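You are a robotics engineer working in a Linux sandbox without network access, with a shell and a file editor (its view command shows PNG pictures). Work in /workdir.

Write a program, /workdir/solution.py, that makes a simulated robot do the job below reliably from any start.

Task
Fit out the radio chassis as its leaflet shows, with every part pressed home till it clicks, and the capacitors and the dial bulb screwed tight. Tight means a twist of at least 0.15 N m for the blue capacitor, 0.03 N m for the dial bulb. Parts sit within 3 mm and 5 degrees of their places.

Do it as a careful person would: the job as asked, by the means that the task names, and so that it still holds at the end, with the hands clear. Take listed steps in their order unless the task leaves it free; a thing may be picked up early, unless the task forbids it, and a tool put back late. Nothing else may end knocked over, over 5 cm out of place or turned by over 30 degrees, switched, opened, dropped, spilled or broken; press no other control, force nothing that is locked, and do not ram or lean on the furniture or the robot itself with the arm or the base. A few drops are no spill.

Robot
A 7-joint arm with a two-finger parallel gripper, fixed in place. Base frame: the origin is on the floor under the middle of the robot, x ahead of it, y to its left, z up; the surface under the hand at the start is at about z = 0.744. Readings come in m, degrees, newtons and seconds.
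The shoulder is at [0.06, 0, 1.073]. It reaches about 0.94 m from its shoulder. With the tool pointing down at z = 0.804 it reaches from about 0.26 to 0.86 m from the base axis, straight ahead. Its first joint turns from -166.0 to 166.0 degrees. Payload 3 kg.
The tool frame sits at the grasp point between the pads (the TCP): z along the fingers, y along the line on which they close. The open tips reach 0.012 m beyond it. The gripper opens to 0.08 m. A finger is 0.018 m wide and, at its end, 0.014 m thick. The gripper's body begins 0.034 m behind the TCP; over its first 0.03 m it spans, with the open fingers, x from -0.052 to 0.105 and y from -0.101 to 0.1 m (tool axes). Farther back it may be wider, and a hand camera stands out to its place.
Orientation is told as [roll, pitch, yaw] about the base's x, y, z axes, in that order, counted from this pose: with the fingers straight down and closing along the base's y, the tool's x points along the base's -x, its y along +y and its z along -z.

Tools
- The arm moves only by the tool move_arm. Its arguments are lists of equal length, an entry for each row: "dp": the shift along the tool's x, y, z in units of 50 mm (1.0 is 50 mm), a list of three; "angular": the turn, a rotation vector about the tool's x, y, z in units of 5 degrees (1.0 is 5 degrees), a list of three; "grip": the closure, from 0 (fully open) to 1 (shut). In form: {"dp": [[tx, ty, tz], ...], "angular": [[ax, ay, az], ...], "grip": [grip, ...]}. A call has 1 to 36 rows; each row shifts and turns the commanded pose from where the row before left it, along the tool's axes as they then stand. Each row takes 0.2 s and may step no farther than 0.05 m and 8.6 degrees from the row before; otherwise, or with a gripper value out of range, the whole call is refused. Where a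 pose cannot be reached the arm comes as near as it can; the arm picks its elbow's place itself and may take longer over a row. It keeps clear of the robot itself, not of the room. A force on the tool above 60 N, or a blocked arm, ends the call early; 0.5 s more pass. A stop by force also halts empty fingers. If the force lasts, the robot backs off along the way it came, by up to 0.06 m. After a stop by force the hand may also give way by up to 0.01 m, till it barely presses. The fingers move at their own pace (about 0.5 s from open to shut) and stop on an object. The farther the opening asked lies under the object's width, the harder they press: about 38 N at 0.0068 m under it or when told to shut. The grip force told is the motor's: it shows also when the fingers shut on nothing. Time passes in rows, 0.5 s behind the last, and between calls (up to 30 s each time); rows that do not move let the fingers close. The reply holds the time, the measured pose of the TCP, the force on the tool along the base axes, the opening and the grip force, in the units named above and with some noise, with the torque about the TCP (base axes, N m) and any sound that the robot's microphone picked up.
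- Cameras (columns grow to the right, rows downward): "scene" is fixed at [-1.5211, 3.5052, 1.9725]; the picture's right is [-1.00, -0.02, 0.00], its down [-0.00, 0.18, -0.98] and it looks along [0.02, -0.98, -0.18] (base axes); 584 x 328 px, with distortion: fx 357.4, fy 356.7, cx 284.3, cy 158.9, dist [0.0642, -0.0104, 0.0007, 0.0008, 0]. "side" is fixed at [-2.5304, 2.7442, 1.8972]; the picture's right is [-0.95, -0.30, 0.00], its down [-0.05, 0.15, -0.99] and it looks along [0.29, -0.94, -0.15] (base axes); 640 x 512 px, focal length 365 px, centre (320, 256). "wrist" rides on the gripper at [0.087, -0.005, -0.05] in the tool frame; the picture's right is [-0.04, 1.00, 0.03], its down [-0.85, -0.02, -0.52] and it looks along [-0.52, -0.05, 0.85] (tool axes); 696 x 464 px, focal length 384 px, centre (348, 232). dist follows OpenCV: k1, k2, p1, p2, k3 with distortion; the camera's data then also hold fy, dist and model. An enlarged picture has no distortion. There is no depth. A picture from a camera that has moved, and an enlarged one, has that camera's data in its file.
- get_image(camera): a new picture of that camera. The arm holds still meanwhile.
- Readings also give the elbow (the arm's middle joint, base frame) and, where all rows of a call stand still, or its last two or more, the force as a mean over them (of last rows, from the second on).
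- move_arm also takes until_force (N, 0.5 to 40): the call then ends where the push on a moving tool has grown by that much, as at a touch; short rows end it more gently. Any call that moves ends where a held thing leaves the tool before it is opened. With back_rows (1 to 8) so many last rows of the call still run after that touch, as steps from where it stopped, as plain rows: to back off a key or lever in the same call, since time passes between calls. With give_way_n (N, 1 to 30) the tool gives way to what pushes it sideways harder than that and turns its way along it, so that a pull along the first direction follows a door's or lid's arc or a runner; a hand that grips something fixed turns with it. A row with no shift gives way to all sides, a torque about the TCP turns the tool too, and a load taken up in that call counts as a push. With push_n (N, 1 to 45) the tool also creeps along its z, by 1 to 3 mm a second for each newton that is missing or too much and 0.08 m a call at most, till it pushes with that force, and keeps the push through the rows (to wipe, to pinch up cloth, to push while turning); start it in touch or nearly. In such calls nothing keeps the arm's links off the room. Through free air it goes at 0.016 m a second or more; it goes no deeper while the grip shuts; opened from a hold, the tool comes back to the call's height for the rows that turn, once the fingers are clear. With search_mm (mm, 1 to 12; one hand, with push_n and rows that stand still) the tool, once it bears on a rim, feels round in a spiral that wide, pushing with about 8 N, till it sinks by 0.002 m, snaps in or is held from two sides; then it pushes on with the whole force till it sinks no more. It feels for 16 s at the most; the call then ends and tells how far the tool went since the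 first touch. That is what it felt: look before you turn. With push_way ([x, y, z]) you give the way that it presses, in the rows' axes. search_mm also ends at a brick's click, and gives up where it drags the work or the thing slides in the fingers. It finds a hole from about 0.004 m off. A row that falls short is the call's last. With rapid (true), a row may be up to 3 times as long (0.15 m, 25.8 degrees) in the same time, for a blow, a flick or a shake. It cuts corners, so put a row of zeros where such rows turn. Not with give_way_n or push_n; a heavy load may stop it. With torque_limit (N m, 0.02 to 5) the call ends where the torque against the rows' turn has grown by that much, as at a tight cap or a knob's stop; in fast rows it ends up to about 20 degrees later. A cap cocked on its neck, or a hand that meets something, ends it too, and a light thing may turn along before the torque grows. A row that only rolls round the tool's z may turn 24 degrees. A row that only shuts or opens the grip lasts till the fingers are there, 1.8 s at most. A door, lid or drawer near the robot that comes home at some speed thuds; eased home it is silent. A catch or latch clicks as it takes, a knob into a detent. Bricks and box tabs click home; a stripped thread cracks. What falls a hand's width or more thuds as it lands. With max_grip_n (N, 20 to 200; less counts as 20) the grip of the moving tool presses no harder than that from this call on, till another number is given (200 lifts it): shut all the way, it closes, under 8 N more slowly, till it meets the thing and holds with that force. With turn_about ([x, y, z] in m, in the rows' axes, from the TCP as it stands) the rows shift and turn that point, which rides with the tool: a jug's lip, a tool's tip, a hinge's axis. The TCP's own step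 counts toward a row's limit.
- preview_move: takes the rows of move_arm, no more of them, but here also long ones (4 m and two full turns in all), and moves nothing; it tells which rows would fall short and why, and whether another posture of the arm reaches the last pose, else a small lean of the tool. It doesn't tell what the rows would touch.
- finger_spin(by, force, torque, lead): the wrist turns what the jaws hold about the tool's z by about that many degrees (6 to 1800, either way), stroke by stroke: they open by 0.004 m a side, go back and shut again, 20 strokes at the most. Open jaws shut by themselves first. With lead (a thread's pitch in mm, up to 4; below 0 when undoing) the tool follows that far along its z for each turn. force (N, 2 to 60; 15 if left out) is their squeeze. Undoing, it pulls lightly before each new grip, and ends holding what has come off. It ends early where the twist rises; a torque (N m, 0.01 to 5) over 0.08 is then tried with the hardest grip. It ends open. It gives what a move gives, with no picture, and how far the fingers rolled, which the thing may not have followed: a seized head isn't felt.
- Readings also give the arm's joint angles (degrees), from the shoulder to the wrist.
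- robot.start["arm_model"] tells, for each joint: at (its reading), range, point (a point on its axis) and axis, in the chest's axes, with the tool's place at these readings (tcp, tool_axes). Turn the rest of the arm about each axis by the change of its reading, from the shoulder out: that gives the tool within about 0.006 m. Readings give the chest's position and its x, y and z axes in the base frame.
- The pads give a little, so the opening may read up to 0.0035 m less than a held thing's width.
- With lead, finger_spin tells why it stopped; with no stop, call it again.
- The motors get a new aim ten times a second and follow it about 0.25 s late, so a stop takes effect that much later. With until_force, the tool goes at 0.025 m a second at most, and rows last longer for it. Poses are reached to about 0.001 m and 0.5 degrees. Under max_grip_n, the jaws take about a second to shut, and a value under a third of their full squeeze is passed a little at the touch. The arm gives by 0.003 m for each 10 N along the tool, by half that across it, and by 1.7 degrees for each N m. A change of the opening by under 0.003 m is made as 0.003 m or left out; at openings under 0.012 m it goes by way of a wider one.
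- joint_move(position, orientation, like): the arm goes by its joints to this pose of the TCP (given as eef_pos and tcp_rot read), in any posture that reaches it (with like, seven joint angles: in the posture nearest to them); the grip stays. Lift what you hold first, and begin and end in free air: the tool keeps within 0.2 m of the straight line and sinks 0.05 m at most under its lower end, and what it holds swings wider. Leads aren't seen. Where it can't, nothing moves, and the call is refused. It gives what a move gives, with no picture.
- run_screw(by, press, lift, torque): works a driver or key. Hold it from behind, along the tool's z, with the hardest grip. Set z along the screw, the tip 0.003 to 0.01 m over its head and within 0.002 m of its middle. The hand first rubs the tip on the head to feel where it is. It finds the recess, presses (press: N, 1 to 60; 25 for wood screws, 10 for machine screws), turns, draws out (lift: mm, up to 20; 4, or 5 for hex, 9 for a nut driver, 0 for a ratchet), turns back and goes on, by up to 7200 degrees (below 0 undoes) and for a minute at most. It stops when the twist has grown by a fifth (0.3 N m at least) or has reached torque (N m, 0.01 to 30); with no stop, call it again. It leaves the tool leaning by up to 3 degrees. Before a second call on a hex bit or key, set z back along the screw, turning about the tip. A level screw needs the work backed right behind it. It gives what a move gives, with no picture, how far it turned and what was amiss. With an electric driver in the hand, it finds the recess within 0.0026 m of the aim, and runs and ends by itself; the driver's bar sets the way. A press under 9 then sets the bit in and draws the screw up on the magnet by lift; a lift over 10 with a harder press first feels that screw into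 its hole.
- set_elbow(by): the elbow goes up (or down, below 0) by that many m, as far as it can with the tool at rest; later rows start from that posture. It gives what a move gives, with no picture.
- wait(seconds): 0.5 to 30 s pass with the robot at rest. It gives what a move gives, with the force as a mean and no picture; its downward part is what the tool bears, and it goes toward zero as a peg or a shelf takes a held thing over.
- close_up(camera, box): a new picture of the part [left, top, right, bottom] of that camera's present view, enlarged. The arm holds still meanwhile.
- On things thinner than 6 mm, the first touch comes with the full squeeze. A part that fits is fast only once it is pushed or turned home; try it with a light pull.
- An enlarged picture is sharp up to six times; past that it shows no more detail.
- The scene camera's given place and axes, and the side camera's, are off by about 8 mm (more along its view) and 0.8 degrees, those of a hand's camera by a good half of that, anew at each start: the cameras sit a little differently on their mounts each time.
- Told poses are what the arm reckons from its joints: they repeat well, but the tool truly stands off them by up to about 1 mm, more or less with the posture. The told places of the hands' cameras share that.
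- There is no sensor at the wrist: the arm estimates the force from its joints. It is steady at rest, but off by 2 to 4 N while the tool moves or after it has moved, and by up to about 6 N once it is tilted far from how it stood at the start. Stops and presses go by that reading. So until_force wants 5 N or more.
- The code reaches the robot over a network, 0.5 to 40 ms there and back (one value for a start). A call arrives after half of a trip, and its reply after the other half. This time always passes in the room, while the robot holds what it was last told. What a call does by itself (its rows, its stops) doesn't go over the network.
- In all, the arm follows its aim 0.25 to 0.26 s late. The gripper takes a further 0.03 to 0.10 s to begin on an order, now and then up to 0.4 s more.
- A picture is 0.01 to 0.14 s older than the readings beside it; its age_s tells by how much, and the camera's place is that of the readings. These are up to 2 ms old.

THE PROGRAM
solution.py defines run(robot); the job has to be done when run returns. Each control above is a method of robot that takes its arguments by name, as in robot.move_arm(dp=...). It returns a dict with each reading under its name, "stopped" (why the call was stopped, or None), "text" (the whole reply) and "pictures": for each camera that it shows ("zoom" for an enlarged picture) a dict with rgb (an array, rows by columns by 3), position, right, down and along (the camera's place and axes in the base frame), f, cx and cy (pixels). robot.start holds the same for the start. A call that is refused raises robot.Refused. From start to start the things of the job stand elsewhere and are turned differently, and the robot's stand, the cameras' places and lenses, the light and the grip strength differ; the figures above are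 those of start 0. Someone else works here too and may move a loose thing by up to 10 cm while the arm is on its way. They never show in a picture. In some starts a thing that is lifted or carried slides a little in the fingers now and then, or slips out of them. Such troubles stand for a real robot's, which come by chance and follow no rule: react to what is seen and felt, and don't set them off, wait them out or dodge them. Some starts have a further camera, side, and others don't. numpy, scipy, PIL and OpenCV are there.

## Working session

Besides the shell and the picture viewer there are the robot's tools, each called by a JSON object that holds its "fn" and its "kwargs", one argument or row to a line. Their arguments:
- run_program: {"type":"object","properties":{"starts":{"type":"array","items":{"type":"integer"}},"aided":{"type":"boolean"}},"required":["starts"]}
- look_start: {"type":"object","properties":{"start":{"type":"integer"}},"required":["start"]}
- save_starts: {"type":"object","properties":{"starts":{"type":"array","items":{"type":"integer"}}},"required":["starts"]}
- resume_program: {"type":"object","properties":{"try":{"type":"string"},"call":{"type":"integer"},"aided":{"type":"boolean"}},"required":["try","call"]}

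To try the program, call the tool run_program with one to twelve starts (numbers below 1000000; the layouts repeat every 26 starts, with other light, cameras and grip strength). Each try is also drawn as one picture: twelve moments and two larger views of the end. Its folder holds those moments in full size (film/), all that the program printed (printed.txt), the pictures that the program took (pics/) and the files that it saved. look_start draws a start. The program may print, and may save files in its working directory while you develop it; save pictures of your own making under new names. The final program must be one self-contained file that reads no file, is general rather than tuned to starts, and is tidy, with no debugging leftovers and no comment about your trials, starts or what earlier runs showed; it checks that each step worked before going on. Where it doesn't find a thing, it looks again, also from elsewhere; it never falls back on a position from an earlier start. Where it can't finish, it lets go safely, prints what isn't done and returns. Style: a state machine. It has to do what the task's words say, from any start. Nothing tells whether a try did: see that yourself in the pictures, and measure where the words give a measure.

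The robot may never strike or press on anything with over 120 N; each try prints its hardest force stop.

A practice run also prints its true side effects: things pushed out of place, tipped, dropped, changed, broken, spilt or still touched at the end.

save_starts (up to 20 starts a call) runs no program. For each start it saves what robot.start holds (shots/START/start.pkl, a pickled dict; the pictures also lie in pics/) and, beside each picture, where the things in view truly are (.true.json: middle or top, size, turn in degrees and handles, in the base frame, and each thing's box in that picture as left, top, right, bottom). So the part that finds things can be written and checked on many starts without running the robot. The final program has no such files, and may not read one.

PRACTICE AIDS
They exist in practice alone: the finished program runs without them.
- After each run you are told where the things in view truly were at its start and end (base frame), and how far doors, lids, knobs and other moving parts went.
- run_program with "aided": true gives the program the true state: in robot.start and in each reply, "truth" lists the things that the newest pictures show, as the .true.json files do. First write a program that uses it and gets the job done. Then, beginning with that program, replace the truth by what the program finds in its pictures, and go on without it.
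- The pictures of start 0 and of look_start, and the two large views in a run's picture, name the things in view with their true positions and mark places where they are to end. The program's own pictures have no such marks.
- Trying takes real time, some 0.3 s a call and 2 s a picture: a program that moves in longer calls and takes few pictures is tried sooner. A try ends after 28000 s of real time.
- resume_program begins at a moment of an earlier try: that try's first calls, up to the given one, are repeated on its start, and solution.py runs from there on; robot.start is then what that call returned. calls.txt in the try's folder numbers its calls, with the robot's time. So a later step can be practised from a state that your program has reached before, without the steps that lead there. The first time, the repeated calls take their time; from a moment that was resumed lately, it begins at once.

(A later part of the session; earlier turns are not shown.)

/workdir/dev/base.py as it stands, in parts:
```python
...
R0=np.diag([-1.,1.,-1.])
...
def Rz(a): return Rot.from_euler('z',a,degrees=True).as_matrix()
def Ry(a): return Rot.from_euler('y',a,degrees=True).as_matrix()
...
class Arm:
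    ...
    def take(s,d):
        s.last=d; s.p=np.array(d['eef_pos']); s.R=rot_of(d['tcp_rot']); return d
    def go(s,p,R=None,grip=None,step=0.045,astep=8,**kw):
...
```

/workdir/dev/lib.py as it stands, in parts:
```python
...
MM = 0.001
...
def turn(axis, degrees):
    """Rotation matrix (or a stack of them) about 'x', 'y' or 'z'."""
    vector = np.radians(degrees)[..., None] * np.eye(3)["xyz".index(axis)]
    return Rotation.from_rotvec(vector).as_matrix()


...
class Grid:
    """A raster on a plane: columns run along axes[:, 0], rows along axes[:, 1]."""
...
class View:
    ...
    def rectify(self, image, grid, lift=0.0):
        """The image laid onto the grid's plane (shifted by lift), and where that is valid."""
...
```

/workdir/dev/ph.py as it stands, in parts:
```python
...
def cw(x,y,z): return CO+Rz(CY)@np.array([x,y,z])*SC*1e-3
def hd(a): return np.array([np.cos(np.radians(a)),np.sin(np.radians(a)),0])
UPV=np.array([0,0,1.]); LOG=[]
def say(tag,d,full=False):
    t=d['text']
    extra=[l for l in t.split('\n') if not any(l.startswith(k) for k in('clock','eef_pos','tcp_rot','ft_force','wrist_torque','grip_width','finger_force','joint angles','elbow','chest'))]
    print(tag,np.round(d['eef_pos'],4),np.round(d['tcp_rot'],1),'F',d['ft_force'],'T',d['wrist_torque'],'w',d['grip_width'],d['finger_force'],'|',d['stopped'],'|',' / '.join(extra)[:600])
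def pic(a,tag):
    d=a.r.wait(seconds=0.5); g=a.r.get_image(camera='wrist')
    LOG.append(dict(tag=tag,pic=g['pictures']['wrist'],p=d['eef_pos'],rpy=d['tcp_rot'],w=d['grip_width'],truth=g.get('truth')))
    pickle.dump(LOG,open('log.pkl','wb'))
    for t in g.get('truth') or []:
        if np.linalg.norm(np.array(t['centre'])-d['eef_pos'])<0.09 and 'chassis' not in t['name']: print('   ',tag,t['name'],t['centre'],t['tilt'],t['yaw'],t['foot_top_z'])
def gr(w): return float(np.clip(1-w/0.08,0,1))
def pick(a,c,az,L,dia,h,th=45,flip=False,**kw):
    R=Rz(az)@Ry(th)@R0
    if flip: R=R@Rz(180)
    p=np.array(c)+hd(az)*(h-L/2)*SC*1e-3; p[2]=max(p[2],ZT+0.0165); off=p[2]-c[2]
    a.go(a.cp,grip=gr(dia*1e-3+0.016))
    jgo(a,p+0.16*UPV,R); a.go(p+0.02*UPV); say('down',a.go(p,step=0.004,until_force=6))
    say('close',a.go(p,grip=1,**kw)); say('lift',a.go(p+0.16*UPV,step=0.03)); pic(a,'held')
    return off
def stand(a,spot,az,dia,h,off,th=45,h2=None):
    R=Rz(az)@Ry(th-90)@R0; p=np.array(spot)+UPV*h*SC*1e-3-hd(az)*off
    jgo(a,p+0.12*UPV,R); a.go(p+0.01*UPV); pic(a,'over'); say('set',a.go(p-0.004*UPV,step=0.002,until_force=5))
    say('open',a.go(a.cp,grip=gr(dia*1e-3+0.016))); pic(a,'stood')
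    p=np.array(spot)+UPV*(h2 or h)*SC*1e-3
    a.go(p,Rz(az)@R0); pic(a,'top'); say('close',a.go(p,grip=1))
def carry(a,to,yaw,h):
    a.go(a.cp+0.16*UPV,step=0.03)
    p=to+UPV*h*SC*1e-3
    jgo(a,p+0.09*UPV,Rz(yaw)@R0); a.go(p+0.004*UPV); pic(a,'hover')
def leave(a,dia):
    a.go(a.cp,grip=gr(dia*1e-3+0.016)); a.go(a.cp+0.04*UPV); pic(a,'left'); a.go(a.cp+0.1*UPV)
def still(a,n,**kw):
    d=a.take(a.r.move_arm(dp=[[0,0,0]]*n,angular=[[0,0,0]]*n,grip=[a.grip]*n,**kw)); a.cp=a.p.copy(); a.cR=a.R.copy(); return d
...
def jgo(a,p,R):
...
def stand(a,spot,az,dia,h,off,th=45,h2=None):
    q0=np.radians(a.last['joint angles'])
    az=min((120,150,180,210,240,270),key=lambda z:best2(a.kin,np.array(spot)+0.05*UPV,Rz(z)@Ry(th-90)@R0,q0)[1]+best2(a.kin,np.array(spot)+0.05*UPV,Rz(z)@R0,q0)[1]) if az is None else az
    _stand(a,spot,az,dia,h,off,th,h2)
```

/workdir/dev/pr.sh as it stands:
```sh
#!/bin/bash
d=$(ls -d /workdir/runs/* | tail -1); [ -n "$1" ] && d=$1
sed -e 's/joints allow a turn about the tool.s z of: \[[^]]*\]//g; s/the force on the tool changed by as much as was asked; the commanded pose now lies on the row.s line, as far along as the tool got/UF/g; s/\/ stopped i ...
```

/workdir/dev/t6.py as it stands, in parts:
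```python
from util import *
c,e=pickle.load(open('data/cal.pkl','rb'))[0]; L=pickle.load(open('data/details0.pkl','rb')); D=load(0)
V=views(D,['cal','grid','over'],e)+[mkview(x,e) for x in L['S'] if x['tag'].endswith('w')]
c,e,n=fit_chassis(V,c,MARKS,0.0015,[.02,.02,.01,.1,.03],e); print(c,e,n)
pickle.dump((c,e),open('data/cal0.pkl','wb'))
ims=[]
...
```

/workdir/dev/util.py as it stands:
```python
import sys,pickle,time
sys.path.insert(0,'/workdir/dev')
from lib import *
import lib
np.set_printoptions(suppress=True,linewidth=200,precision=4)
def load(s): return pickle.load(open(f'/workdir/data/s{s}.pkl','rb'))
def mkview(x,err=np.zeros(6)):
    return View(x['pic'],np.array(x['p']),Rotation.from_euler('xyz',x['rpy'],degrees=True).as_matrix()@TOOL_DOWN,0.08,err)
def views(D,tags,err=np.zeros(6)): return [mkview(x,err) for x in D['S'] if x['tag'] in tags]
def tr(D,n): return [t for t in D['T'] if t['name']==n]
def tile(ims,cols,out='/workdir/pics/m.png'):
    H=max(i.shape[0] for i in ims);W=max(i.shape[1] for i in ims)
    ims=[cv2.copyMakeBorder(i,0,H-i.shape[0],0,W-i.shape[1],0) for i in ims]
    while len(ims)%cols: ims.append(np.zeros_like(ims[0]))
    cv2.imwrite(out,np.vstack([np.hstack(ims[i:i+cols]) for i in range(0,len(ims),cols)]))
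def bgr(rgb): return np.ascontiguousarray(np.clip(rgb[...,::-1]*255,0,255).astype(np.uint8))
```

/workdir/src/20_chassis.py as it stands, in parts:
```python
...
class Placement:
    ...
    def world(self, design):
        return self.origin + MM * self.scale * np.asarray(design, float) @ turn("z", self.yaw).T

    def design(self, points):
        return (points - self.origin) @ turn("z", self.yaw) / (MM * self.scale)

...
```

View /workdir/pics/m.png

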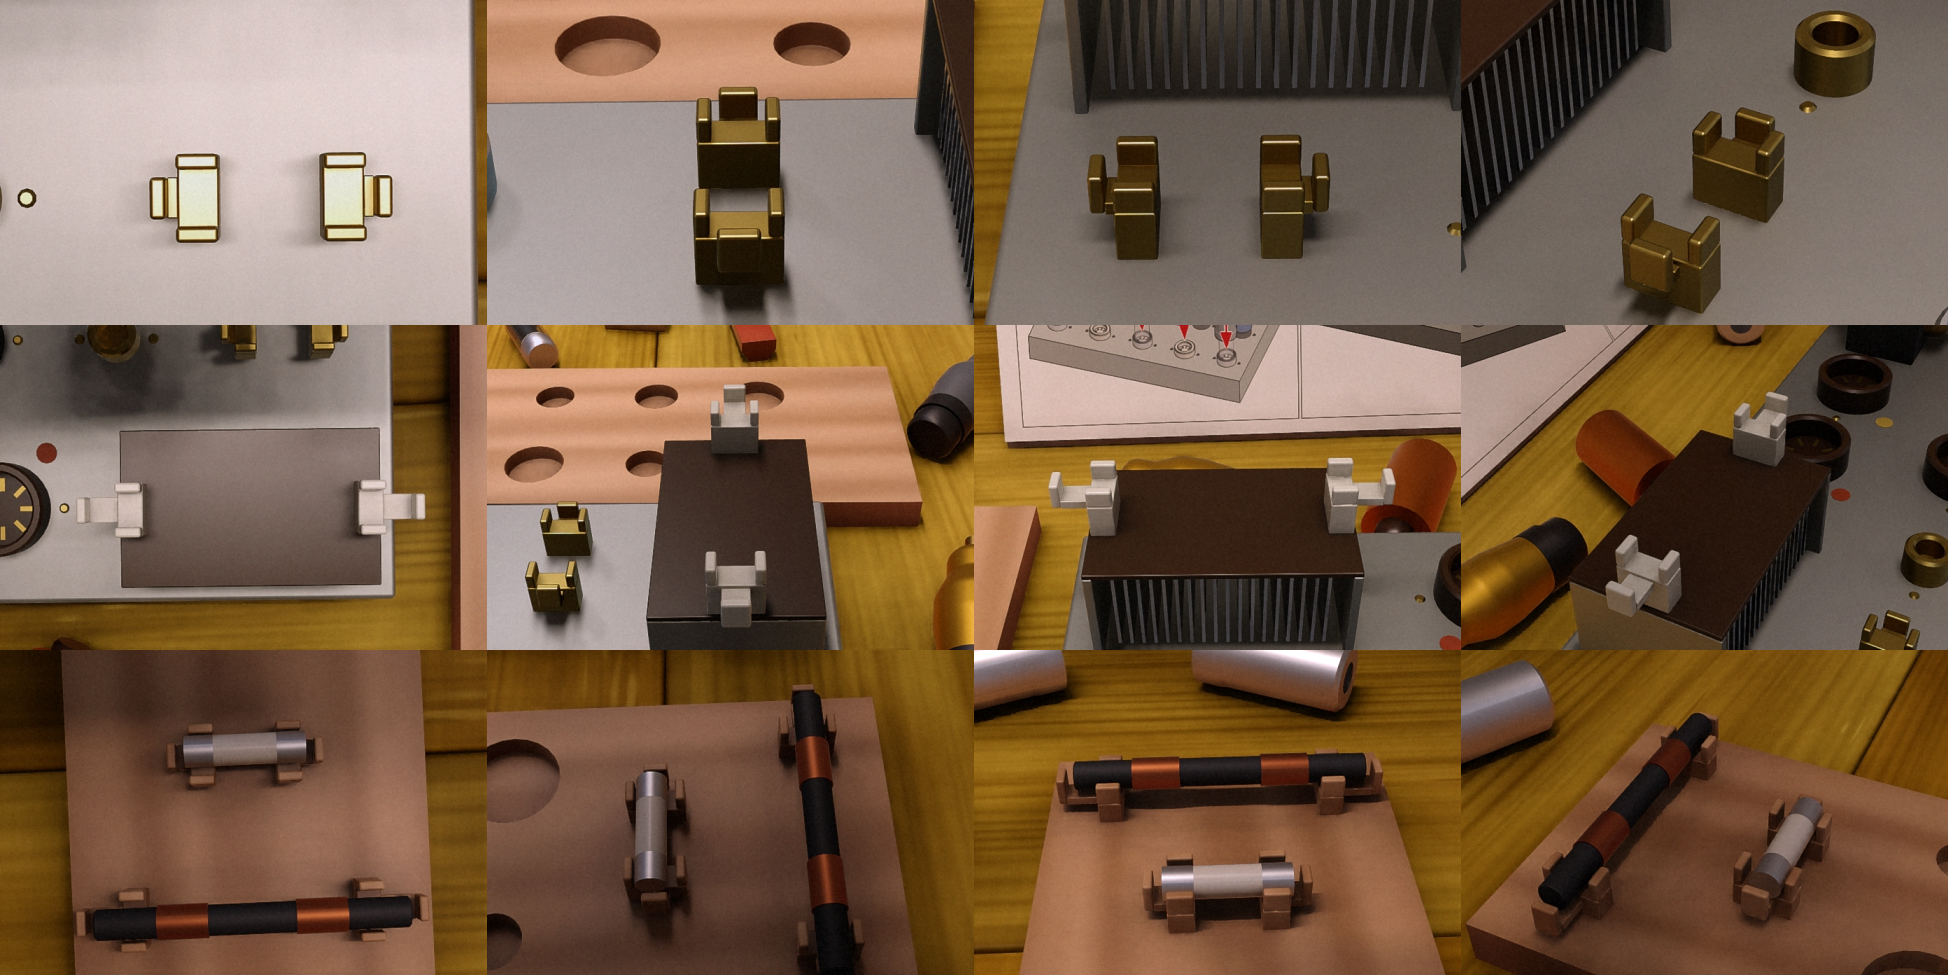

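View /workdir/pics/n.png

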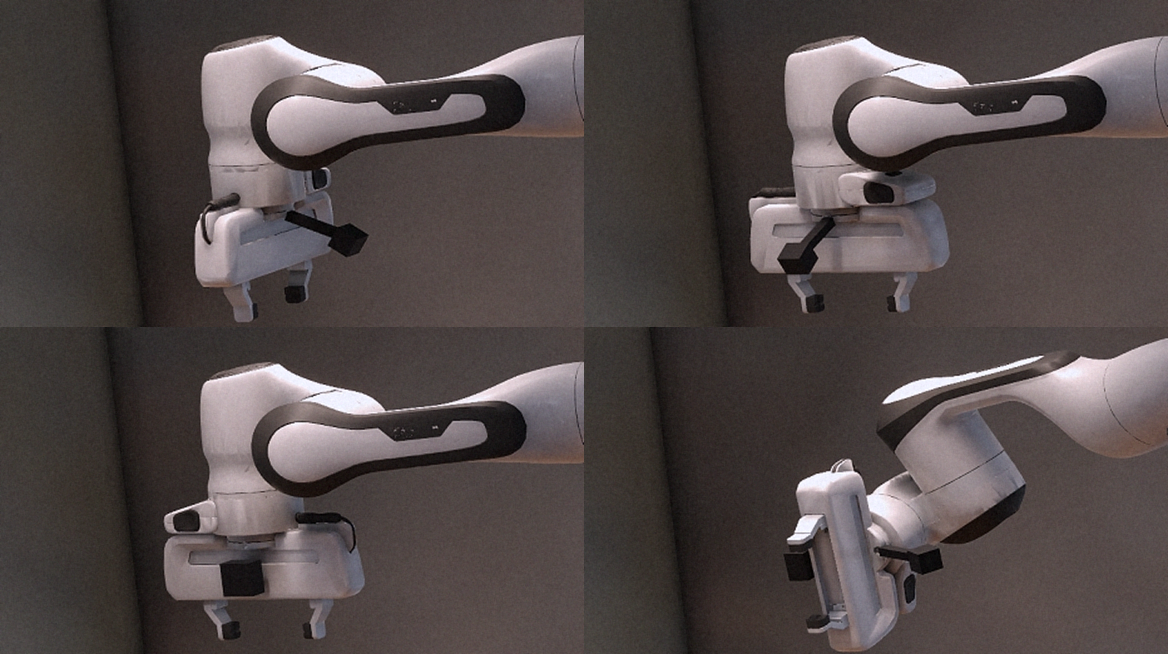

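```bash
cd /workdir && cat > dev/t7.py <<'P'
from util import *
c,e=pickle.load(open('data/cal0.pkl','rb')); L=pickle.load(open('data/details0.pkl','rb'))
def Z(tag): return [mkview(x,e) for x in L['S'] if x['tag']==tag]
def rect(v,o,ax,xr,yr,ppm,label,gain=1.3):
    k=MM*c.scale; A=turn('z',c.yaw)@np.array(ax,float).T; A=np.column_stack([A,np.cross(A[:,0],A[:,1])])
    g=Grid(c.world(o),A,np.array(xr)*k,np.array(yr)*k,k/ppm); v.clear[:]=1
    im=bgr(v.rectify(v.rgb,g)[0]*gain)[::-1].copy()
    for x in range(xr[0],xr[1]+1):
        if x%5==0: im[::5,(x-xr[0])*ppm]=(0,255,0)
        if x%10==0: cv2.putText(im,str(x),((x-xr[0])*ppm+1,10),0,0.35,(0,255,255),1)
    for y in range(yr[0],yr[1]+1):
        if y%5==0: im[(yr[1]-y)*ppm,::5]=(0,255,0)
        if y%10==0: cv2.putText(im,str(y),(0,(yr[1]-y)*ppm-1),0,0.35,(0,255,255),1)
    cv2.putText(im,label,(30,30),0,0.5,(255,255,0),1); return im
XY=[[1,0,0],[0,1,0]];XZ=[[1,0,0],[0,0,1]]
F=Z('fuse');R=Z('rod');T=Z('trafo');S=Z('sock')
ims=[rect(F[0],[0,0,63],XY,(-145,-85),(-13,13),14,'fuse z63',.9),rect(F[2],[0,-8.5,0],XZ,(-145,-85),(42,68),14,'y-8.5'),
rect(R[0],[0,0,103],XY,(-165,-45),(36,92),7,'rod z103',1),rect(R[2],[0,55.5,0],XZ,(-165,-45),(65,115),7,'y55.5'),
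rect(T[0],[0,0,98],XY,(60,180),(30,98),6,'trafo z98',1.6),rect(T[2],[0,44,0],XZ,(60,180),(40,110),6,'y44',2)]
tile(ims,2)
P
python3 dev/t7.py
```

```text
(no output)
```

View /workdir/pics/m.png

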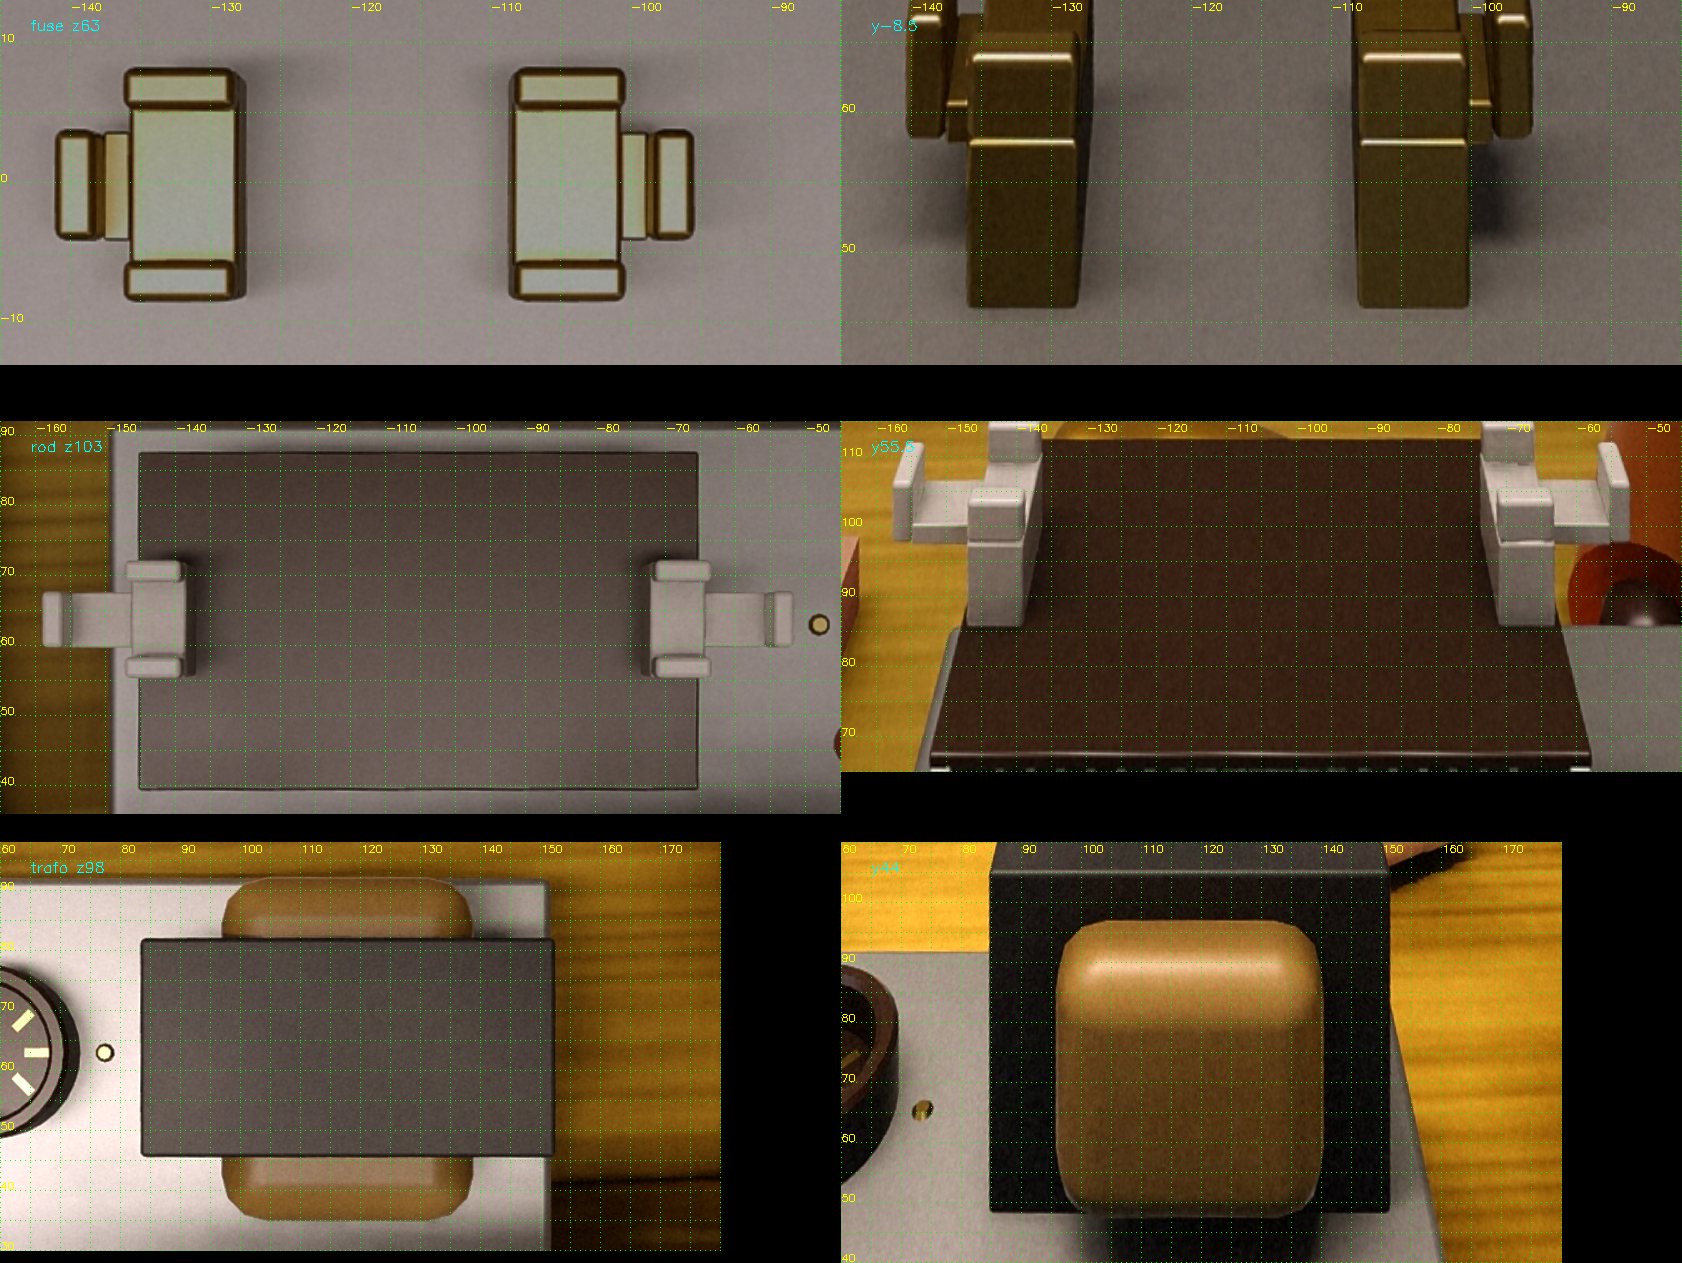

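```bash
cd /workdir
cat > dev/p3.py <<'P'
def press(a,top,yaw,forces=(10,18,26,34,42)):
    a.go(a.cp+0.03*UPV); a.go(top+0.03*UPV,Rz(yaw)@R0,grip=1); a.go(top+0.017*UPV)
    say('touch',a.go(top+0.005*UPV,step=0.001,until_force=6))
    for f in forces:
        d=still(a,4,push_n=f); say('press%d'%f,d)
        if 'heard' in d['text']: break
    a.go(a.cp+0.03*UPV); pic(a,'pressed'); a.go(a.cp+0.1*UPV)
def push(a,forces=(10,18,26,34,42)):
    for f in forces:
        d=still(a,4,push_n=f); say('push%d'%f,d)
        if 'heard' in d['text']: break
def run(robot):
    a=Arm(robot); spot=[0.40,-0.22,ZT]
    # fuse
    R=Rz(-85)@Ry(20)@R0; c=np.array([0.664,-0.266,0.772]); o=lambda az: hd(az)*(0.002)+UPV*0.012
    a.go(a.cp,grip=gr(0.024)); p=c+o(-85); jgo(a,p+0.14*UPV,R); a.go(p+0.012*UPV); say('down',a.go(p,step=0.002,until_force=6))
    say('close',a.go(p,grip=1)); say('lift',a.go(p+0.11*UPV,step=0.02)); pic(a,'held')
    p=cw(-118,0,62)+o(CY); jgo(a,p+0.06*UPV,Rz(CY)@Ry(20)@R0); a.go(p+0.012*UPV); pic(a,'hover')
    say('in',a.go(p-0.002*UPV,step=0.001,until_force=6)); pic(a,'in'); a.go(a.cp,grip=gr(0.02)); press(a,cw(-118,0,67),CY)
    # rod
    R=Rz(-85)@R0; c=np.array([0.715,-0.262,0.772]); o=UPV*0.006
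    a.go(a.cp,grip=gr(0.024)); p=c+o; jgo(a,p+0.14*UPV,R); a.go(p+0.02*UPV); say('down',a.go(p,step=0.002,until_force=6))
    say('close',a.go(p,grip=1)); say('lift',a.go(p+0.11*UPV,step=0.02)); pic(a,'held')
    p=cw(-105,64,102)+o; jgo(a,p+0.05*UPV,Rz(CY)@R0); a.go(p+0.012*UPV); pic(a,'hover')
    say('in',a.go(p-0.002*UPV,step=0.001,until_force=6)); pic(a,'in'); a.go(a.cp,grip=gr(0.02)); press(a,cw(-105,64,107),CY)
    # bulb, straight into its socket
    off=pick(a,[0.439,-0.382,0.751],332,34,14,27,th=45)
    stand(a,cw(-55,0,52),90,14,27,off,h2=28); say('push',still(a,4,push_n=5))
    for by in (360,360,720):
        d=a.take(robot.finger_spin(by=by,force=15,torque=0.06,lead=1.5)); say('spin',d); a.cp=a.p.copy(); a.cR=a.R.copy(); pic(a,'spun')
        if d['stopped']: break
    leave(a,14)
    # glass valve standing in the holder
    p=np.array([0.524,0.195,0.752+0.044]); a.go(a.cp,grip=gr(0.036)); jgo(a,p+0.12*UPV,R0); a.go(p+0.03*UPV); say('down',a.go(p,step=0.004,until_force=6)); say('close',a.go(p,grip=1))
    carry(a,cw(128,-64,56),0,46.8); say('in',a.go(a.cp-0.02*UPV,step=0.001,until_force=6)); pic(a,'in'); push(a); leave(a,21)
    # can
    off=pick(a,[0.808,-0.281,0.7597],68,68,33,56,th=20); stand(a,spot,80,33,56,off,th=20)
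    carry(a,cw(128,-64,112),0,56); say('in',a.go(a.cp-0.08*UPV,step=0.0025,until_force=6)); pic(a,'in'); push(a); leave(a,33)
    # red valve
    off=pick(a,[0.452,0.067,0.760],278,87,33,48,th=20); stand(a,spot,80,33,48,off,th=20,h2=69)
    carry(a,cw(-12.2,64,58),-90,69); say('in',a.go(a.cp-0.02*UPV,step=0.001,until_force=6)); pic(a,'in'); push(a); leave(a,33)
P
cat dev/base.py dev/ph.py dev/p3.py > solution.py; sed -i 's/^def say(tag,d,full=False):/np.set_printoptions(suppress=True)\ndef say(tag,d,full=False):/; s/,.elbow.,.chest.))/,"elbow","chest","joints allow"))/' dev/ph.py; cat dev/base.py dev/ph.py dev/p3.py > solution.py
```

```text
(no output)
```

{"fn": "run_program", "kwargs": {
  "starts": [52],
  "aided": true
}}

```text
start 52: the program ran to its end; ended at 319 s after 206 calls; force stops 2, the hardest at 138 N; side effects: none; picture: runs/015_start52/film.png
truly, at the start (base frame, m): radio chassis middle [0.62, -0.012, 0.793], turned -87.0 degrees; red valve middle [0.451, 0.068, 0.76], turned 167.0 degrees; gold valve middle [0.763, 0.105, 0.76], turned -32.0 degrees; grey valve middle [0.785, 0.257, 0.76], turned -124.0 degrees; small glass valve middle [0.524, 0.195, 0.78], turned 4.0 degrees; screening can middle [0.841, -0.391, 0.76], turned -166.0 degrees; screening can middle [0.796, -0.159, 0.76], turned 119.0 degrees; screening can middle [0.808, -0.281, 0.76], turned -112.0 degrees; copper coil middle [0.76, 0.012, 0.76], turned 158.0 degrees; blue capacitor middle [0.595, -0.441, 0.758], turned 78.0 degrees; blue capacitor middle [0.468, -0.083, 0.758], turned -139.0 degrees; dial bulb middle [0.439, -0.382, 0.751], turned 152.0 degrees; white fuse middle [0.664, -0.266, 0.772], turned 95.0 degrees; black aerial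 rod middle [0.715, -0.262, 0.772], turned 95.0 degrees; parts holder middle [0.613, -0.27, 0.759], turned -85.0 degrees
truly, at the end (base frame, m): radio chassis middle [0.62, -0.012, 0.793], turned -88.0 degrees; red valve middle [0.686, -0.008, 0.84], turned 98.0 degrees; gold valve middle [0.763, 0.105, 0.76], turned -32.0 degrees; grey valve middle [0.785, 0.257, 0.76], turned -124.0 degrees; small glass valve middle [0.558, -0.135, 0.823], turned 5.0 degrees; screening can middle [0.841, -0.391, 0.76], turned -166.0 degrees; screening can middle [0.796, -0.159, 0.76], turned 119.0 degrees; screening can middle [0.668, -0.222, 0.775], turned -60.0 degrees; copper coil middle [0.76, 0.012, 0.76], turned 158.0 degrees; blue capacitor middle [0.595, -0.441, 0.758], turned 78.0 degrees; blue capacitor middle [0.468, -0.083, 0.758], turned -139.0 degrees; dial bulb middle [0.618, 0.04, 0.806], turned 19.0 degrees; white fuse middle [0.615, 0.099, 0.803], turned 92.0 degrees; black aerial rod middle [0.676, 0.09, 0.84], turned 92.0 degrees; radio leaflet middle [0.93, -0.005, 0.883], turned -85.0 degrees; valve holder middle [0.624, 0.226, 0.752], turned -88.0 degrees
 -0.221   0.8238] [  0.7 -70.1  79.6] F [0.4, 1.0, 4.7] T [-0.44, -0.29, -0.63] w 0.0289 54.7 | stopped in row 1: the force on the tool changed by as much as was asked; the commanded pose now lies on the row's line, as far along as the tool got | stops so far: 2, the hardest at 138 N / stopped in row 1: the force on the tool changed by as much as was asked; the commanded pose now lies on the row's line, as far along as the tool got
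open [ 0.4001 -0.2211  0.8235] [  0.9 -70.3  79.4] F [-0.5, 0.8, 3.3] T [-0.23, -0.46, -0.67] w 0.0488 0.1 | None | mean force: [-0.35, 0.97, 4.41] / stops so far: 2, the hardest at 138 N
    stood red valve [0.403, -0.211, 0.785] 0 -92.0 [0.744, 0.826]
    top red valve [0.403, -0.211, 0.785] 0 -92.0 [0.744, 0.826]
close [ 0.4001 -0.2204  0.8091] [ 0.1 -0.4 80.1] F [0.9, 0.2, 1.6] T [-0.01, 0.03, -0.16] w 0.0241 54.2 | None | mean force: [0.98, 0.26, 1.59] / stops so far: 2, the hardest at 138 N
    hover red valve [0.68, -0.007, 0.844] 0 98.0 [0.803, 0.885]
in [0.6802 0.002  0.8637] [  0.   0. -90.] F [1.2, 0.0, 2.5] T [-0.1, 0.13, -0.07] w 0.0241 55.1 | stopped in row 9: the force on the tool changed by as much as was asked; the commanded pose now lies on the row's line, as far along as the tool got | stops so far: 2, the hardest at 138 N / stopped in row 9: the force on the tool changed by as much as was asked; the commanded pose now lies on the row's line, as far along as the tool got
    in red valve [0.68, -0.007, 0.84] 0 98.0 [0.799, 0.881]
push10 [0.6807 0.002  0.8637] [  0.1  -0.1 -90. ] F [1.2, 0.2, 8.8] T [-0.02, 0.14, -0.09] w 0.0241 54.9 | None | mean force: [0.84, 0.1, 8.74] / stops so far: 2, the hardest at 138 N
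push18 [0.6811 0.002  0.8637] [  0.1  -0.2 -90.1] F [0.5, 0.7, 17.9] T [-0.12, 0.27, -0.09] w 0.0241 55.3 | None | mean force: [0.22, 0.56, 16.49] / stops so far: 2, the hardest at 138 N
push26 [0.682  0.0017 0.8635] [  0.2  -0.3 -90.1] F [-0.4, 0.9, 25.1] T [-0.2, 0.46, -0.14] w 0.0241 55.4 | None | mean force: [-0.64, 0.95, 24.16] / stops so far: 2, the hardest at 138 N
push34 [0.6832 0.002  0.8634] [  0.3  -0.4 -90.1] F [-1.0, 1.6, 33.4] T [-0.42, 0.59, -0.16] w 0.0241 55.5 | None | mean force: [-2.19, 1.17, 32.4] / stops so far: 2, the hardest at 138 N
push42 [0.6841 0.0023 0.8635] [  0.5  -0.6 -90.2] F [-1.4, 0.7, 41.3] T [-0.63, 0.68, -0.21] w 0.0241 55.1 | None | mean force: [-2.74, 1.03, 40.36] / stops so far: 2, the hardest at 138 N
    left red valve [0.686, -0.008, 0.84] 0 98.0 [0.799, 0.881]
```

```bash
cd /workdir && dev/pr.sh | sed 's/mean force: [^]]*\]//' | cut -c1-300
```

```text
down [ 0.6639 -0.268   0.784 ] [ -0.1  20.2 -84.9] F [-0.8, -0.3, 1.8] T [0.05, -0.23, -0.19] w 0.0245 0.1 | None | 
close [ 0.664  -0.268   0.7841] [ -0.1  20.2 -84.9] F [-0.8, -0.3, 1.9] T [0.04, -0.26, -0.2] w 0.0078 55.1 | None | 
lift [ 0.6638 -0.2676  0.8932] [ -0.1  20.1 -84.9] F [1.4, 0.0, 0.7] T [0.11, -0.1, -0.2] w 0.0078 55.1 | None | 
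    held white fuse [0.664, -0.266, 0.881] 29 95.0 [0.875, 0.888]
    hover white fuse [0.616, 0.099, 0.814] 29 92.0 [0.808, 0.82]
in [0.6148 0.097  0.8193] [  0.   20.  -87.4] F [0.8, -0.1, 1.5] T [0.13, -0.04, -0.09] w 0.0078 55.2 | stopped in row 10: UF | stopped in row 10: UF
    in white fuse [0.615, 0.099, 0.807] 29 92.0 [0.801, 0.813]
touch [0.6155 0.0992 0.823 ] [  0.   -0.1 -87.6] F [0.7, 0.2, 2.2] T [-0.09, 0.09, -0.04] w 0.0 42.3 | stopped in row 5: UF | stopped in row 5: UF
press10 [0.6161 0.099  0.8223] [  0.1  -0.1 -87.6] F [-1.1, 0.0, 9.3] T [-0.13, 0.11, -0.05] w 0.0 41.9 | None | 
press18 [0.6163 0.0994 0.8189] [  0.2   0.  -87.6] F [-2.8, 0.3, 16.2] T [-0.14, 0.16, -0.03] w 0.0 41.7 | None |  / heard: snap
    pressed white fuse [0.615, 0.099, 0.803] 39 92.0 [0.796, 0.809]
down [ 0.7153 -0.2616  0.7787] [  0.1  -0.3 -84.9] F [-0.4, 0.3, 0.7] T [-0.17, -0.07, -0.06] w 0.0239 0.0 | None | 
close [ 0.7154 -0.2617  0.779 ] [  0.1   0.2 -84.9] F [-0.7, -0.3, 1.3] T [-0.21, 0.05, -0.02] w 0.008 55.4 | None | 
lift [ 0.7154 -0.2616  0.8882] [  0.    0.2 -84.9] F [1.2, -1.4, 0.4] T [0.24, 0.11, -0.05] w 0.008 55.3 | None | 
    held black aerial rod [0.716, -0.262, 0.881] 9 95.0 [0.876, 0.887]
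    hover white fuse [0.615, 0.099, 0.803] 39 92.0 [0.796, 0.809]
    hover black aerial rod [0.677, 0.089, 0.851] 8 93.0 [0.846, 0.857]
in [0.6756 0.0891 0.8477] [ -0.2  -0.1 -87.4] F [0.2, -0.4, 1.9] T [0.24, 0.05, -0.11] w 0.008 54.7 | stopped in row 15: UF | stopped in row 15: UF
    in white fuse [0.615, 0.099, 0.803] 39 92.0 [0.796, 0.809]
    in black aerial rod [0.676, 0.089, 0.84] 9 93.0 [0.835, 0.846]
touch [0.6759 0.0902 0.8568] [  0.3  -0.1 -87.4] F [0.4, -0.7, 2.8] T [-0.07, 0.09, 0.07] w 0.0 42.3 | stopped in row 10: UF | heard: snap 
press10 [0.6759 0.0902 0.8566] [  0.4   0.  -87.4] F [-2.7, -1.0, 10.2] T [-0.08, 0.11, 0.04] w 0.0 42.4 | None | 
press18 [0.6759 0.0902 0.8565] [  0.5   0.  -87.4] F [-6.3, -1.5, 18.4] T [-0.11, 0.18, 0.05] w 0.0 41.9 | None | 
press26 [0.6759 0.0902 0.8564] [  0.6   0.  -87.4] F [-9.9, -2.1, 26.5] T [-0.11, 0.2, 0.07] w 0.0 42.3 | None | 
press34 [0.6759 0.0902 0.8563] [  0.6   0.  -87.4] F [-13.2, -2.3, 34.5] T [-0.15, 0.26, 0.04] w 0.0 41.6 | None | 
press42 [0.6759 0.0902 0.8563] [  0.7   0.  -87.4] F [-16.7, -2.6, 42.6] T [-0.16, 0.32, 0.07] w 0.0 41.9 | None | 
    pressed white fuse [0.615, 0.099, 0.803] 39 92.0 [0.796, 0.809]
    pressed black aerial rod [0.676, 0.09, 0.84] 7 92.0 [0.835, 0.846]
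down [ 0.4471 -0.3863  0.7607] [  0.   45.2 -28.1] F [0.8, 0.9, 1.2] T [0.02, -0.17, -0.13] w 0.03 0.1 | None | 
close [ 0.4471 -0.3863  0.7606] [  0.   45.2 -28.1] F [0.7, 0.8, 1.3] T [0.05, -0.16, -0.14] w 0.0112 54.6 | None | 
lift [ 0.447  -0.3863  0.9214] [  0.   45.2 -28.1] F [0.1, -0.1, 0.5] T [0.2, -0.32, -0.38] w 0.0112 55.3 | None | 
    held dial bulb [0.439, -0.382, 0.911] 90 -133.0 [0.905, 0.918]
    over dial bulb [0.618, 0.04, 0.82] 0 -90.0 [0.804, 0.836]
    over black aerial rod [0.676, 0.09, 0.84] 7 92.0 [0.835, 0.846]
set [0.6182 0.0301 0.8275] [  0.2 -44.3  89.8] F [-0.5, -0.3, 2.3] T [-0.18, -0.35, -0.41] w 0.0112 54.8 | stopped in row 3: UF | stopped in row 3: UF
open [0.6181 0.03   0.828 ] [  0.3 -44.6  89.8] F [-0.6, 0.2, 2.8] T [-0.16, -0.36, -0.47] w 0.0302 0.1 | None | 
    stood dial bulb [0.618, 0.04, 0.81] 0 -92.0 [0.794, 0.826]
    stood black aerial rod [0.676, 0.09, 0.84] 7 92.0 [0.835, 0.846]
    top dial bulb [0.618, 0.04, 0.81] 0 -92.0 [0.794, 0.826]
close [0.6171 0.0394 0.8199] [-0.2 -0.9 89.8] F [0.7, -0.5, 0.3] T [0.06, 0.08, -0.08] w 0.0114 55.3 | None | 
push [0.6171 0.0394 0.8199] [-0.2 -0.9 89.8] F [-1.1, -0.7, 4.9] T [0.06, 0.13, -0.07] w 0.0114 54.8 | None | 
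spin [0.6169 0.0396 0.8184] [  0.3   0.5 -89.9] F [1.6, -0.4, 1.3] T [0.08, 0.25, -0.1] w 0.0199 0.1 | None |  / fingers rolled: 360.0 / strokes: 3
    spun dial bulb [0.618, 0.04, 0.809] 0 -86.0 [0.793, 0.825]
    spun white fuse [0.615, 0.099, 0.803] 39 92.0 [0.796, 0.809]
    spun black aerial rod [0.676, 0.09, 0.84] 7 92.0 [0.835, 0.846]
spin [0.6171 0.0396 0.8172] [  0.2   0.2 -89.9] F [1.2, 0.3, 0.8] T [0.05, 0.2, -0.05] w 0.0207 0.1 | None |  / fingers rolled: 360.0 / strokes: 3
    spun dial bulb [0.618, 0.04, 0.807] 0 -85.0 [0.791, 0.823]
    spun white fuse [0.615, 0.099, 0.803] 39 92.0 [0.796, 0.809]
    spun black aerial rod [0.676, 0.09, 0.84] 7 92.0 [0.835, 0.846]
spin [0.617  0.0395 0.8164] [-0.1 -0.4 58.4] F [1.3, 0.7, 0.1] T [-0.01, -0.08, -0.29] w 0.0199 0.1 | the twist at the wrist rose to the torque asked for |  / fingers rolled: 256.0 / strokes: 4 / stopped: the twist at the wrist rose to the torque asked for
    spun dial bulb [0.618, 0.04, 0.806] 0 19.0 [0.79, 0.822]
    left dial bulb [0.618, 0.04, 0.806] 0 19.0 [0.79, 0.822]
    left white fuse [0.615, 0.099, 0.803] 39 92.0 [0.796, 0.809]
    left black aerial rod [0.676, 0.09, 0.84] 7 92.0 [0.835, 0.846]
down [0.5242 0.1954 0.7957] [ 0.2  0.  -0.1] F [0.3, -0.2, 1.3] T [0.13, -0.07, -0.08] w 0.0359 0.1 | None | 
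close [0.5242 0.1954 0.7958] [ 0.2  0.  -0.1] F [0.2, -0.1, 1.5] T [0.13, -0.07, -0.08] w 0.0181 55.0 | None | 
    hover small glass valve [0.566, -0.135, 0.829] 0 4.0 [0.801, 0.858]
in [ 0.5651 -0.1345  0.8395] [ 0.3  0.  -0.1] F [-1.4, 0.3, 1.9] T [-0.1, -0.21, -0.16] w 0.0181 55.0 | stopped in row 9: UF | stopped in row 9: UF
    in small glass valve [0.565, -0.134, 0.824] 0 4.0 [0.795, 0.852]
push10 [ 0.5654 -0.1343  0.8375] [0.  0.1 0. ] F [-4.0, 2.5, 9.6] T [0.14, -0.08, -0.08] w 0.0181 54.9 | None | 
push18 [ 0.5654 -0.1345  0.8335] [0.2 0.1 0. ] F [-6.8, 3.2, 18.2] T [0.2, 0.09, 0.02] w 0.0181 54.6 | None |  / heard: snap
    left small glass valve [0.565, -0.134, 0.818] 0 4.0 [0.79, 0.846]
down [ 0.8104 -0.2602  0.7733] [-0.3 19.9 67.9] F [1.0, -0.2, 1.3] T [-0.02, 0.12, -0.11] w 0.049 0.1 | None | 
close [ 0.8104 -0.2603  0.7733] [-0.3 19.9 67.9] F [1.0, -0.1, 1.3] T [-0.02, 0.13, -0.08] w 0.0291 54.2 | None | 
lift [ 0.812  -0.261   0.9322] [-0.1 19.9 67.9] F [1.0, 0.4, 0.6] T [-0.09, 0.08, -0.06] w 0.0291 53.8 | None | 
    held screening can [0.806, -0.282, 0.92] 90 163.0 [0.904, 0.935]
    over screening can [0.404, -0.208, 0.802] 175 -101.0 [0.768, 0.835]
set [ 0.4    -0.2212  0.8235] [  0.3 -70.2  79.7] F [-0.1, -0.3, 1.8] T [-0.16, -0.59, -0.61] w 0.0289 53.9 | stopped in row 1: UF | stops so far: 1, the hardest at 130 N 
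open [ 0.3999 -0.2213  0.8236] [  0.2 -70.3  79.8] F [-0.5, -0.5, 2.0] T [-0.17, -0.54, -0.69] w 0.0488 0.1 | None |  / stops so far: 1, the hardest at 130 N
    stood screening can [0.408, -0.213, 0.776] 180 -98.0 [0.745, 0.808]
    top screening can [0.408, -0.213, 0.776] 180 -98.0 [0.745, 0.808]
close [ 0.4007 -0.22    0.7975] [ 0.1 -0.3 79.8] F [-0.4, 0.0, 1.3] T [-0.05, -0.09, 0.06] w 0.0302 54.9 | None |  / stops so far: 1, the hardest at 130 N
    hover small glass valve [0.565, -0.134, 0.818] 0 4.0 [0.79, 0.846]
    hover screening can [0.573, -0.135, 0.886] 179 -177.0 [0.854, 0.918]
in [ 0.566  -0.1346  0.8986] [-0.2 -0.1 -0.1] F [0.7, -0.4, 2.0] T [0.12, -0.01, -0.16] w 0.03 54.7 | stopped in row 6: UF | stops so far: 1, the hardest at 130 N 
    in small glass valve [0.565, -0.134, 0.818] 1 4.0 [0.789, 0.846]
    in screening can [0.575, -0.135, 0.878] 179 -177.0 [0.846, 0.91]
push10 [ 0.5662 -0.1349  0.8985] [-0.2 -0.2 -0.1] F [0.1, -0.2, 9.1] T [0.13, -0.05, -0.06] w 0.03 54.2 | None |  / stops so far: 1, the hardest at 130 N
push18 [ 0.5667 -0.1353  0.8984] [-0.3 -0.4 -0.1] F [-0.5, -0.4, 18.8] T [0.17, 0.0, 0.0] w 0.03 54.1 | None |  / stops so far: 1, the hardest at 130 N
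push26 [ 0.568  -0.1352  0.8985] [-0.3 -0.5 -0.1] F [-1.9, 0.5, 26.2] T [-0.01, 0.12, 0.01] w 0.03 54.5 | None |  / stops so far: 1, the hardest at 130 N
push34 [ 0.5683 -0.1352  0.8879] [-0.4 -0.3  0. ] F [3.9, -0.7, 15.0] T [-0.08, -0.16, 0.01] w 0.0295 50.8 | None |  / stops so far: 1, the hardest at 130 N
push42 [ 0.5735 -0.1358  0.8843] [-0.5 -1.4  0. ] F [10.3, 0.6, 36.0] T [-0.08, 0.06, -0.04] w 0.0293 49.6 | None |  / stops so far: 1, the hardest at 130 N
    left small glass valve [0.558, -0.135, 0.823] 14 5.0 [0.793, 0.853]
down [0.4523 0.063  0.7669] [  0.5  19.7 -81.8] F [-0.7, 0.1, 3.1] T [0.2, -0.36, -0.13] w 0.049 0.1 | stopped in row 6: UF | stops so far: 1, the hardest at 130 N 
close [0.4552 0.0612 0.7671] [  1.   20.1 -81.7] F [1.1, -2.2, 19.3] T [0.05, 0.06, -0.03] w 0.0289 54.8 | None | stops so far: 1, the hardest at 130 N
lift [0.4539 0.0623 0.9207] [  0.1  20.1 -81.9] F [0.5, -0.6, 1.6] T [0.09, -0.26, -0.13] w 0.0289 55.0 | None | stops so far: 1, the hardest at 130 N
    held red valve [0.454, 0.068, 0.913] 87 170.0 [0.893, 0.934]
    over red valve [0.402, -0.214, 0.818] 4 -91.0 [0.776, 0.861]
set [ 0.4001 -0.221   0.8238] [  0.7 -70.1  79.6] F [0.4, 1.0, 4.7] T [-0.44, -0.29, -0.63] w 0.0289 54.7 | stopped in row 1: UF | stops so far: 2, the hardest at 138 N 
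open [ 0.4001 -0.2211  0.8235] [  0.9 -70.3  79.4] F [-0.5, 0.8, 3.3] T [-0.23, -0.46, -0.67] w 0.0488 0.1 | None |  / stops so far: 2, the hardest at 138 N
    stood red valve [0.403, -0.211, 0.785] 0 -92.0 [0.744, 0.826]
    top red valve [0.403, -0.211, 0.785] 0 -92.0 [0.744, 0.826]
close [ 0.4001 -0.2204  0.8091] [ 0.1 -0.4 80.1] F [0.9, 0.2, 1.6] T [-0.01, 0.03, -0.16] w 0.0241 54.2 | None |  / stops so far: 2, the hardest at 138 N
    hover red valve [0.68, -0.007, 0.844] 0 98.0 [0.803, 0.885]
in [0.6802 0.002  0.8637] [  0.   0. -90.] F [1.2, 0.0, 2.5] T [-0.1, 0.13, -0.07] w 0.0241 55.1 | stopped in row 9: UF | stops so far: 2, the hardest at 138 N 
    in red valve [0.68, -0.007, 0.84] 0 98.0 [0.799, 0.881]
push10 [0.6807 0.002  0.8637] [  0.1  -0.1 -90. ] F [1.2, 0.2, 8.8] T [-0.02, 0.14, -0.09] w 0.0241 54.9 | None |  / stops so far: 2, the hardest at 138 N
push18 [0.6811 0.002  0.8637] [  0.1  -0.2 -90.1] F [0.5, 0.7, 17.9] T [-0.12, 0.27, -0.09] w 0.0241 55.3 | None |  / stops so far: 2, the hardest at 138 N
push26 [0.682  0.0017 0.8635] [  0.2  -0.3 -90.1] F [-0.4, 0.9, 25.1] T [-0.2, 0.46, -0.14] w 0.0241 55.4 | None |  / stops so far: 2, the hardest at 138 N
push34 [0.6832 0.002  0.8634] [  0.3  -0.4 -90.1] F [-1.0, 1.6, 33.4] T [-0.42, 0.59, -0.16] w 0.0241 55.5 | None |  / stops so far: 2, the hardest at 138 N
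push42 [0.6841 0.0023 0.8635] [  0.5  -0.6 -90.2] F [-1.4, 0.7, 41.3] T [-0.63, 0.68, -0.21] w 0.0241 55.1 | None |  / stops so far: 2, the hardest at 138 N
    left red valve [0.686, -0.008, 0.84] 0 98.0 [0.799, 0.881]
```

```bash
cd /workdir
cat > dev/p4.py <<'P'
def push(a,forces=(10,18,26,34,42)):
    for f in forces:
        d=still(a,4,push_n=f); say('push%d'%f,d)
        if 'heard' in d['text']: break
def relay(a,c,az,L,dia,to,az2):
    off=pick(a,c,az,L,dia,L/2,th=0); p=np.array([*to,c[2]+off]); jgo(a,p+0.16*UPV,Rz(az2)@R0); a.go(p+0.01*UPV); a.go(p,step=0.002,until_force=6); leave(a,dia)
def run(robot):
    a=Arm(robot); spot=[0.40,-0.22,ZT]
    p=np.array([0.524,0.195,0.752+0.044]); a.go(a.cp,grip=gr(0.036)); jgo(a,p+0.12*UPV,R0); a.go(p+0.03*UPV); say('down',a.go(p,step=0.004,until_force=6)); say('close',a.go(p,grip=1))
    carry(a,cw(128,-64,56),0,46.8); say('in',a.go(a.cp-0.02*UPV,step=0.001,until_force=6)); pic(a,'in'); push(a); leave(a,21)
    relay(a,[0.808,-0.281,0.7597],68,68,33,spot[:2],90)
    off=pick(a,[*spot[:2],0.7597],270,68,33,54,th=40); stand(a,spot,270,33,54,off,th=40)
    carry(a,cw(128,-64,112),0,54); say('in',a.go(a.cp-0.08*UPV,step=0.0025,until_force=6)); pic(a,'in'); push(a); leave(a,33)
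    relay(a,[0.452,0.067,0.760],278,87,33,spot[:2],270)
    off=pick(a,[*spot[:2],0.760],270,87,33,48,th=45); stand(a,spot,270,33,48,off,th=42,h2=69)
    carry(a,cw(-12.2,64,58),-90,69); say('in',a.go(a.cp-0.02*UPV,step=0.001,until_force=6)); pic(a,'in'); push(a); leave(a,33)
P
cat dev/base.py dev/ph.py dev/p4.py > solution.py
```

```text
(no output)
```

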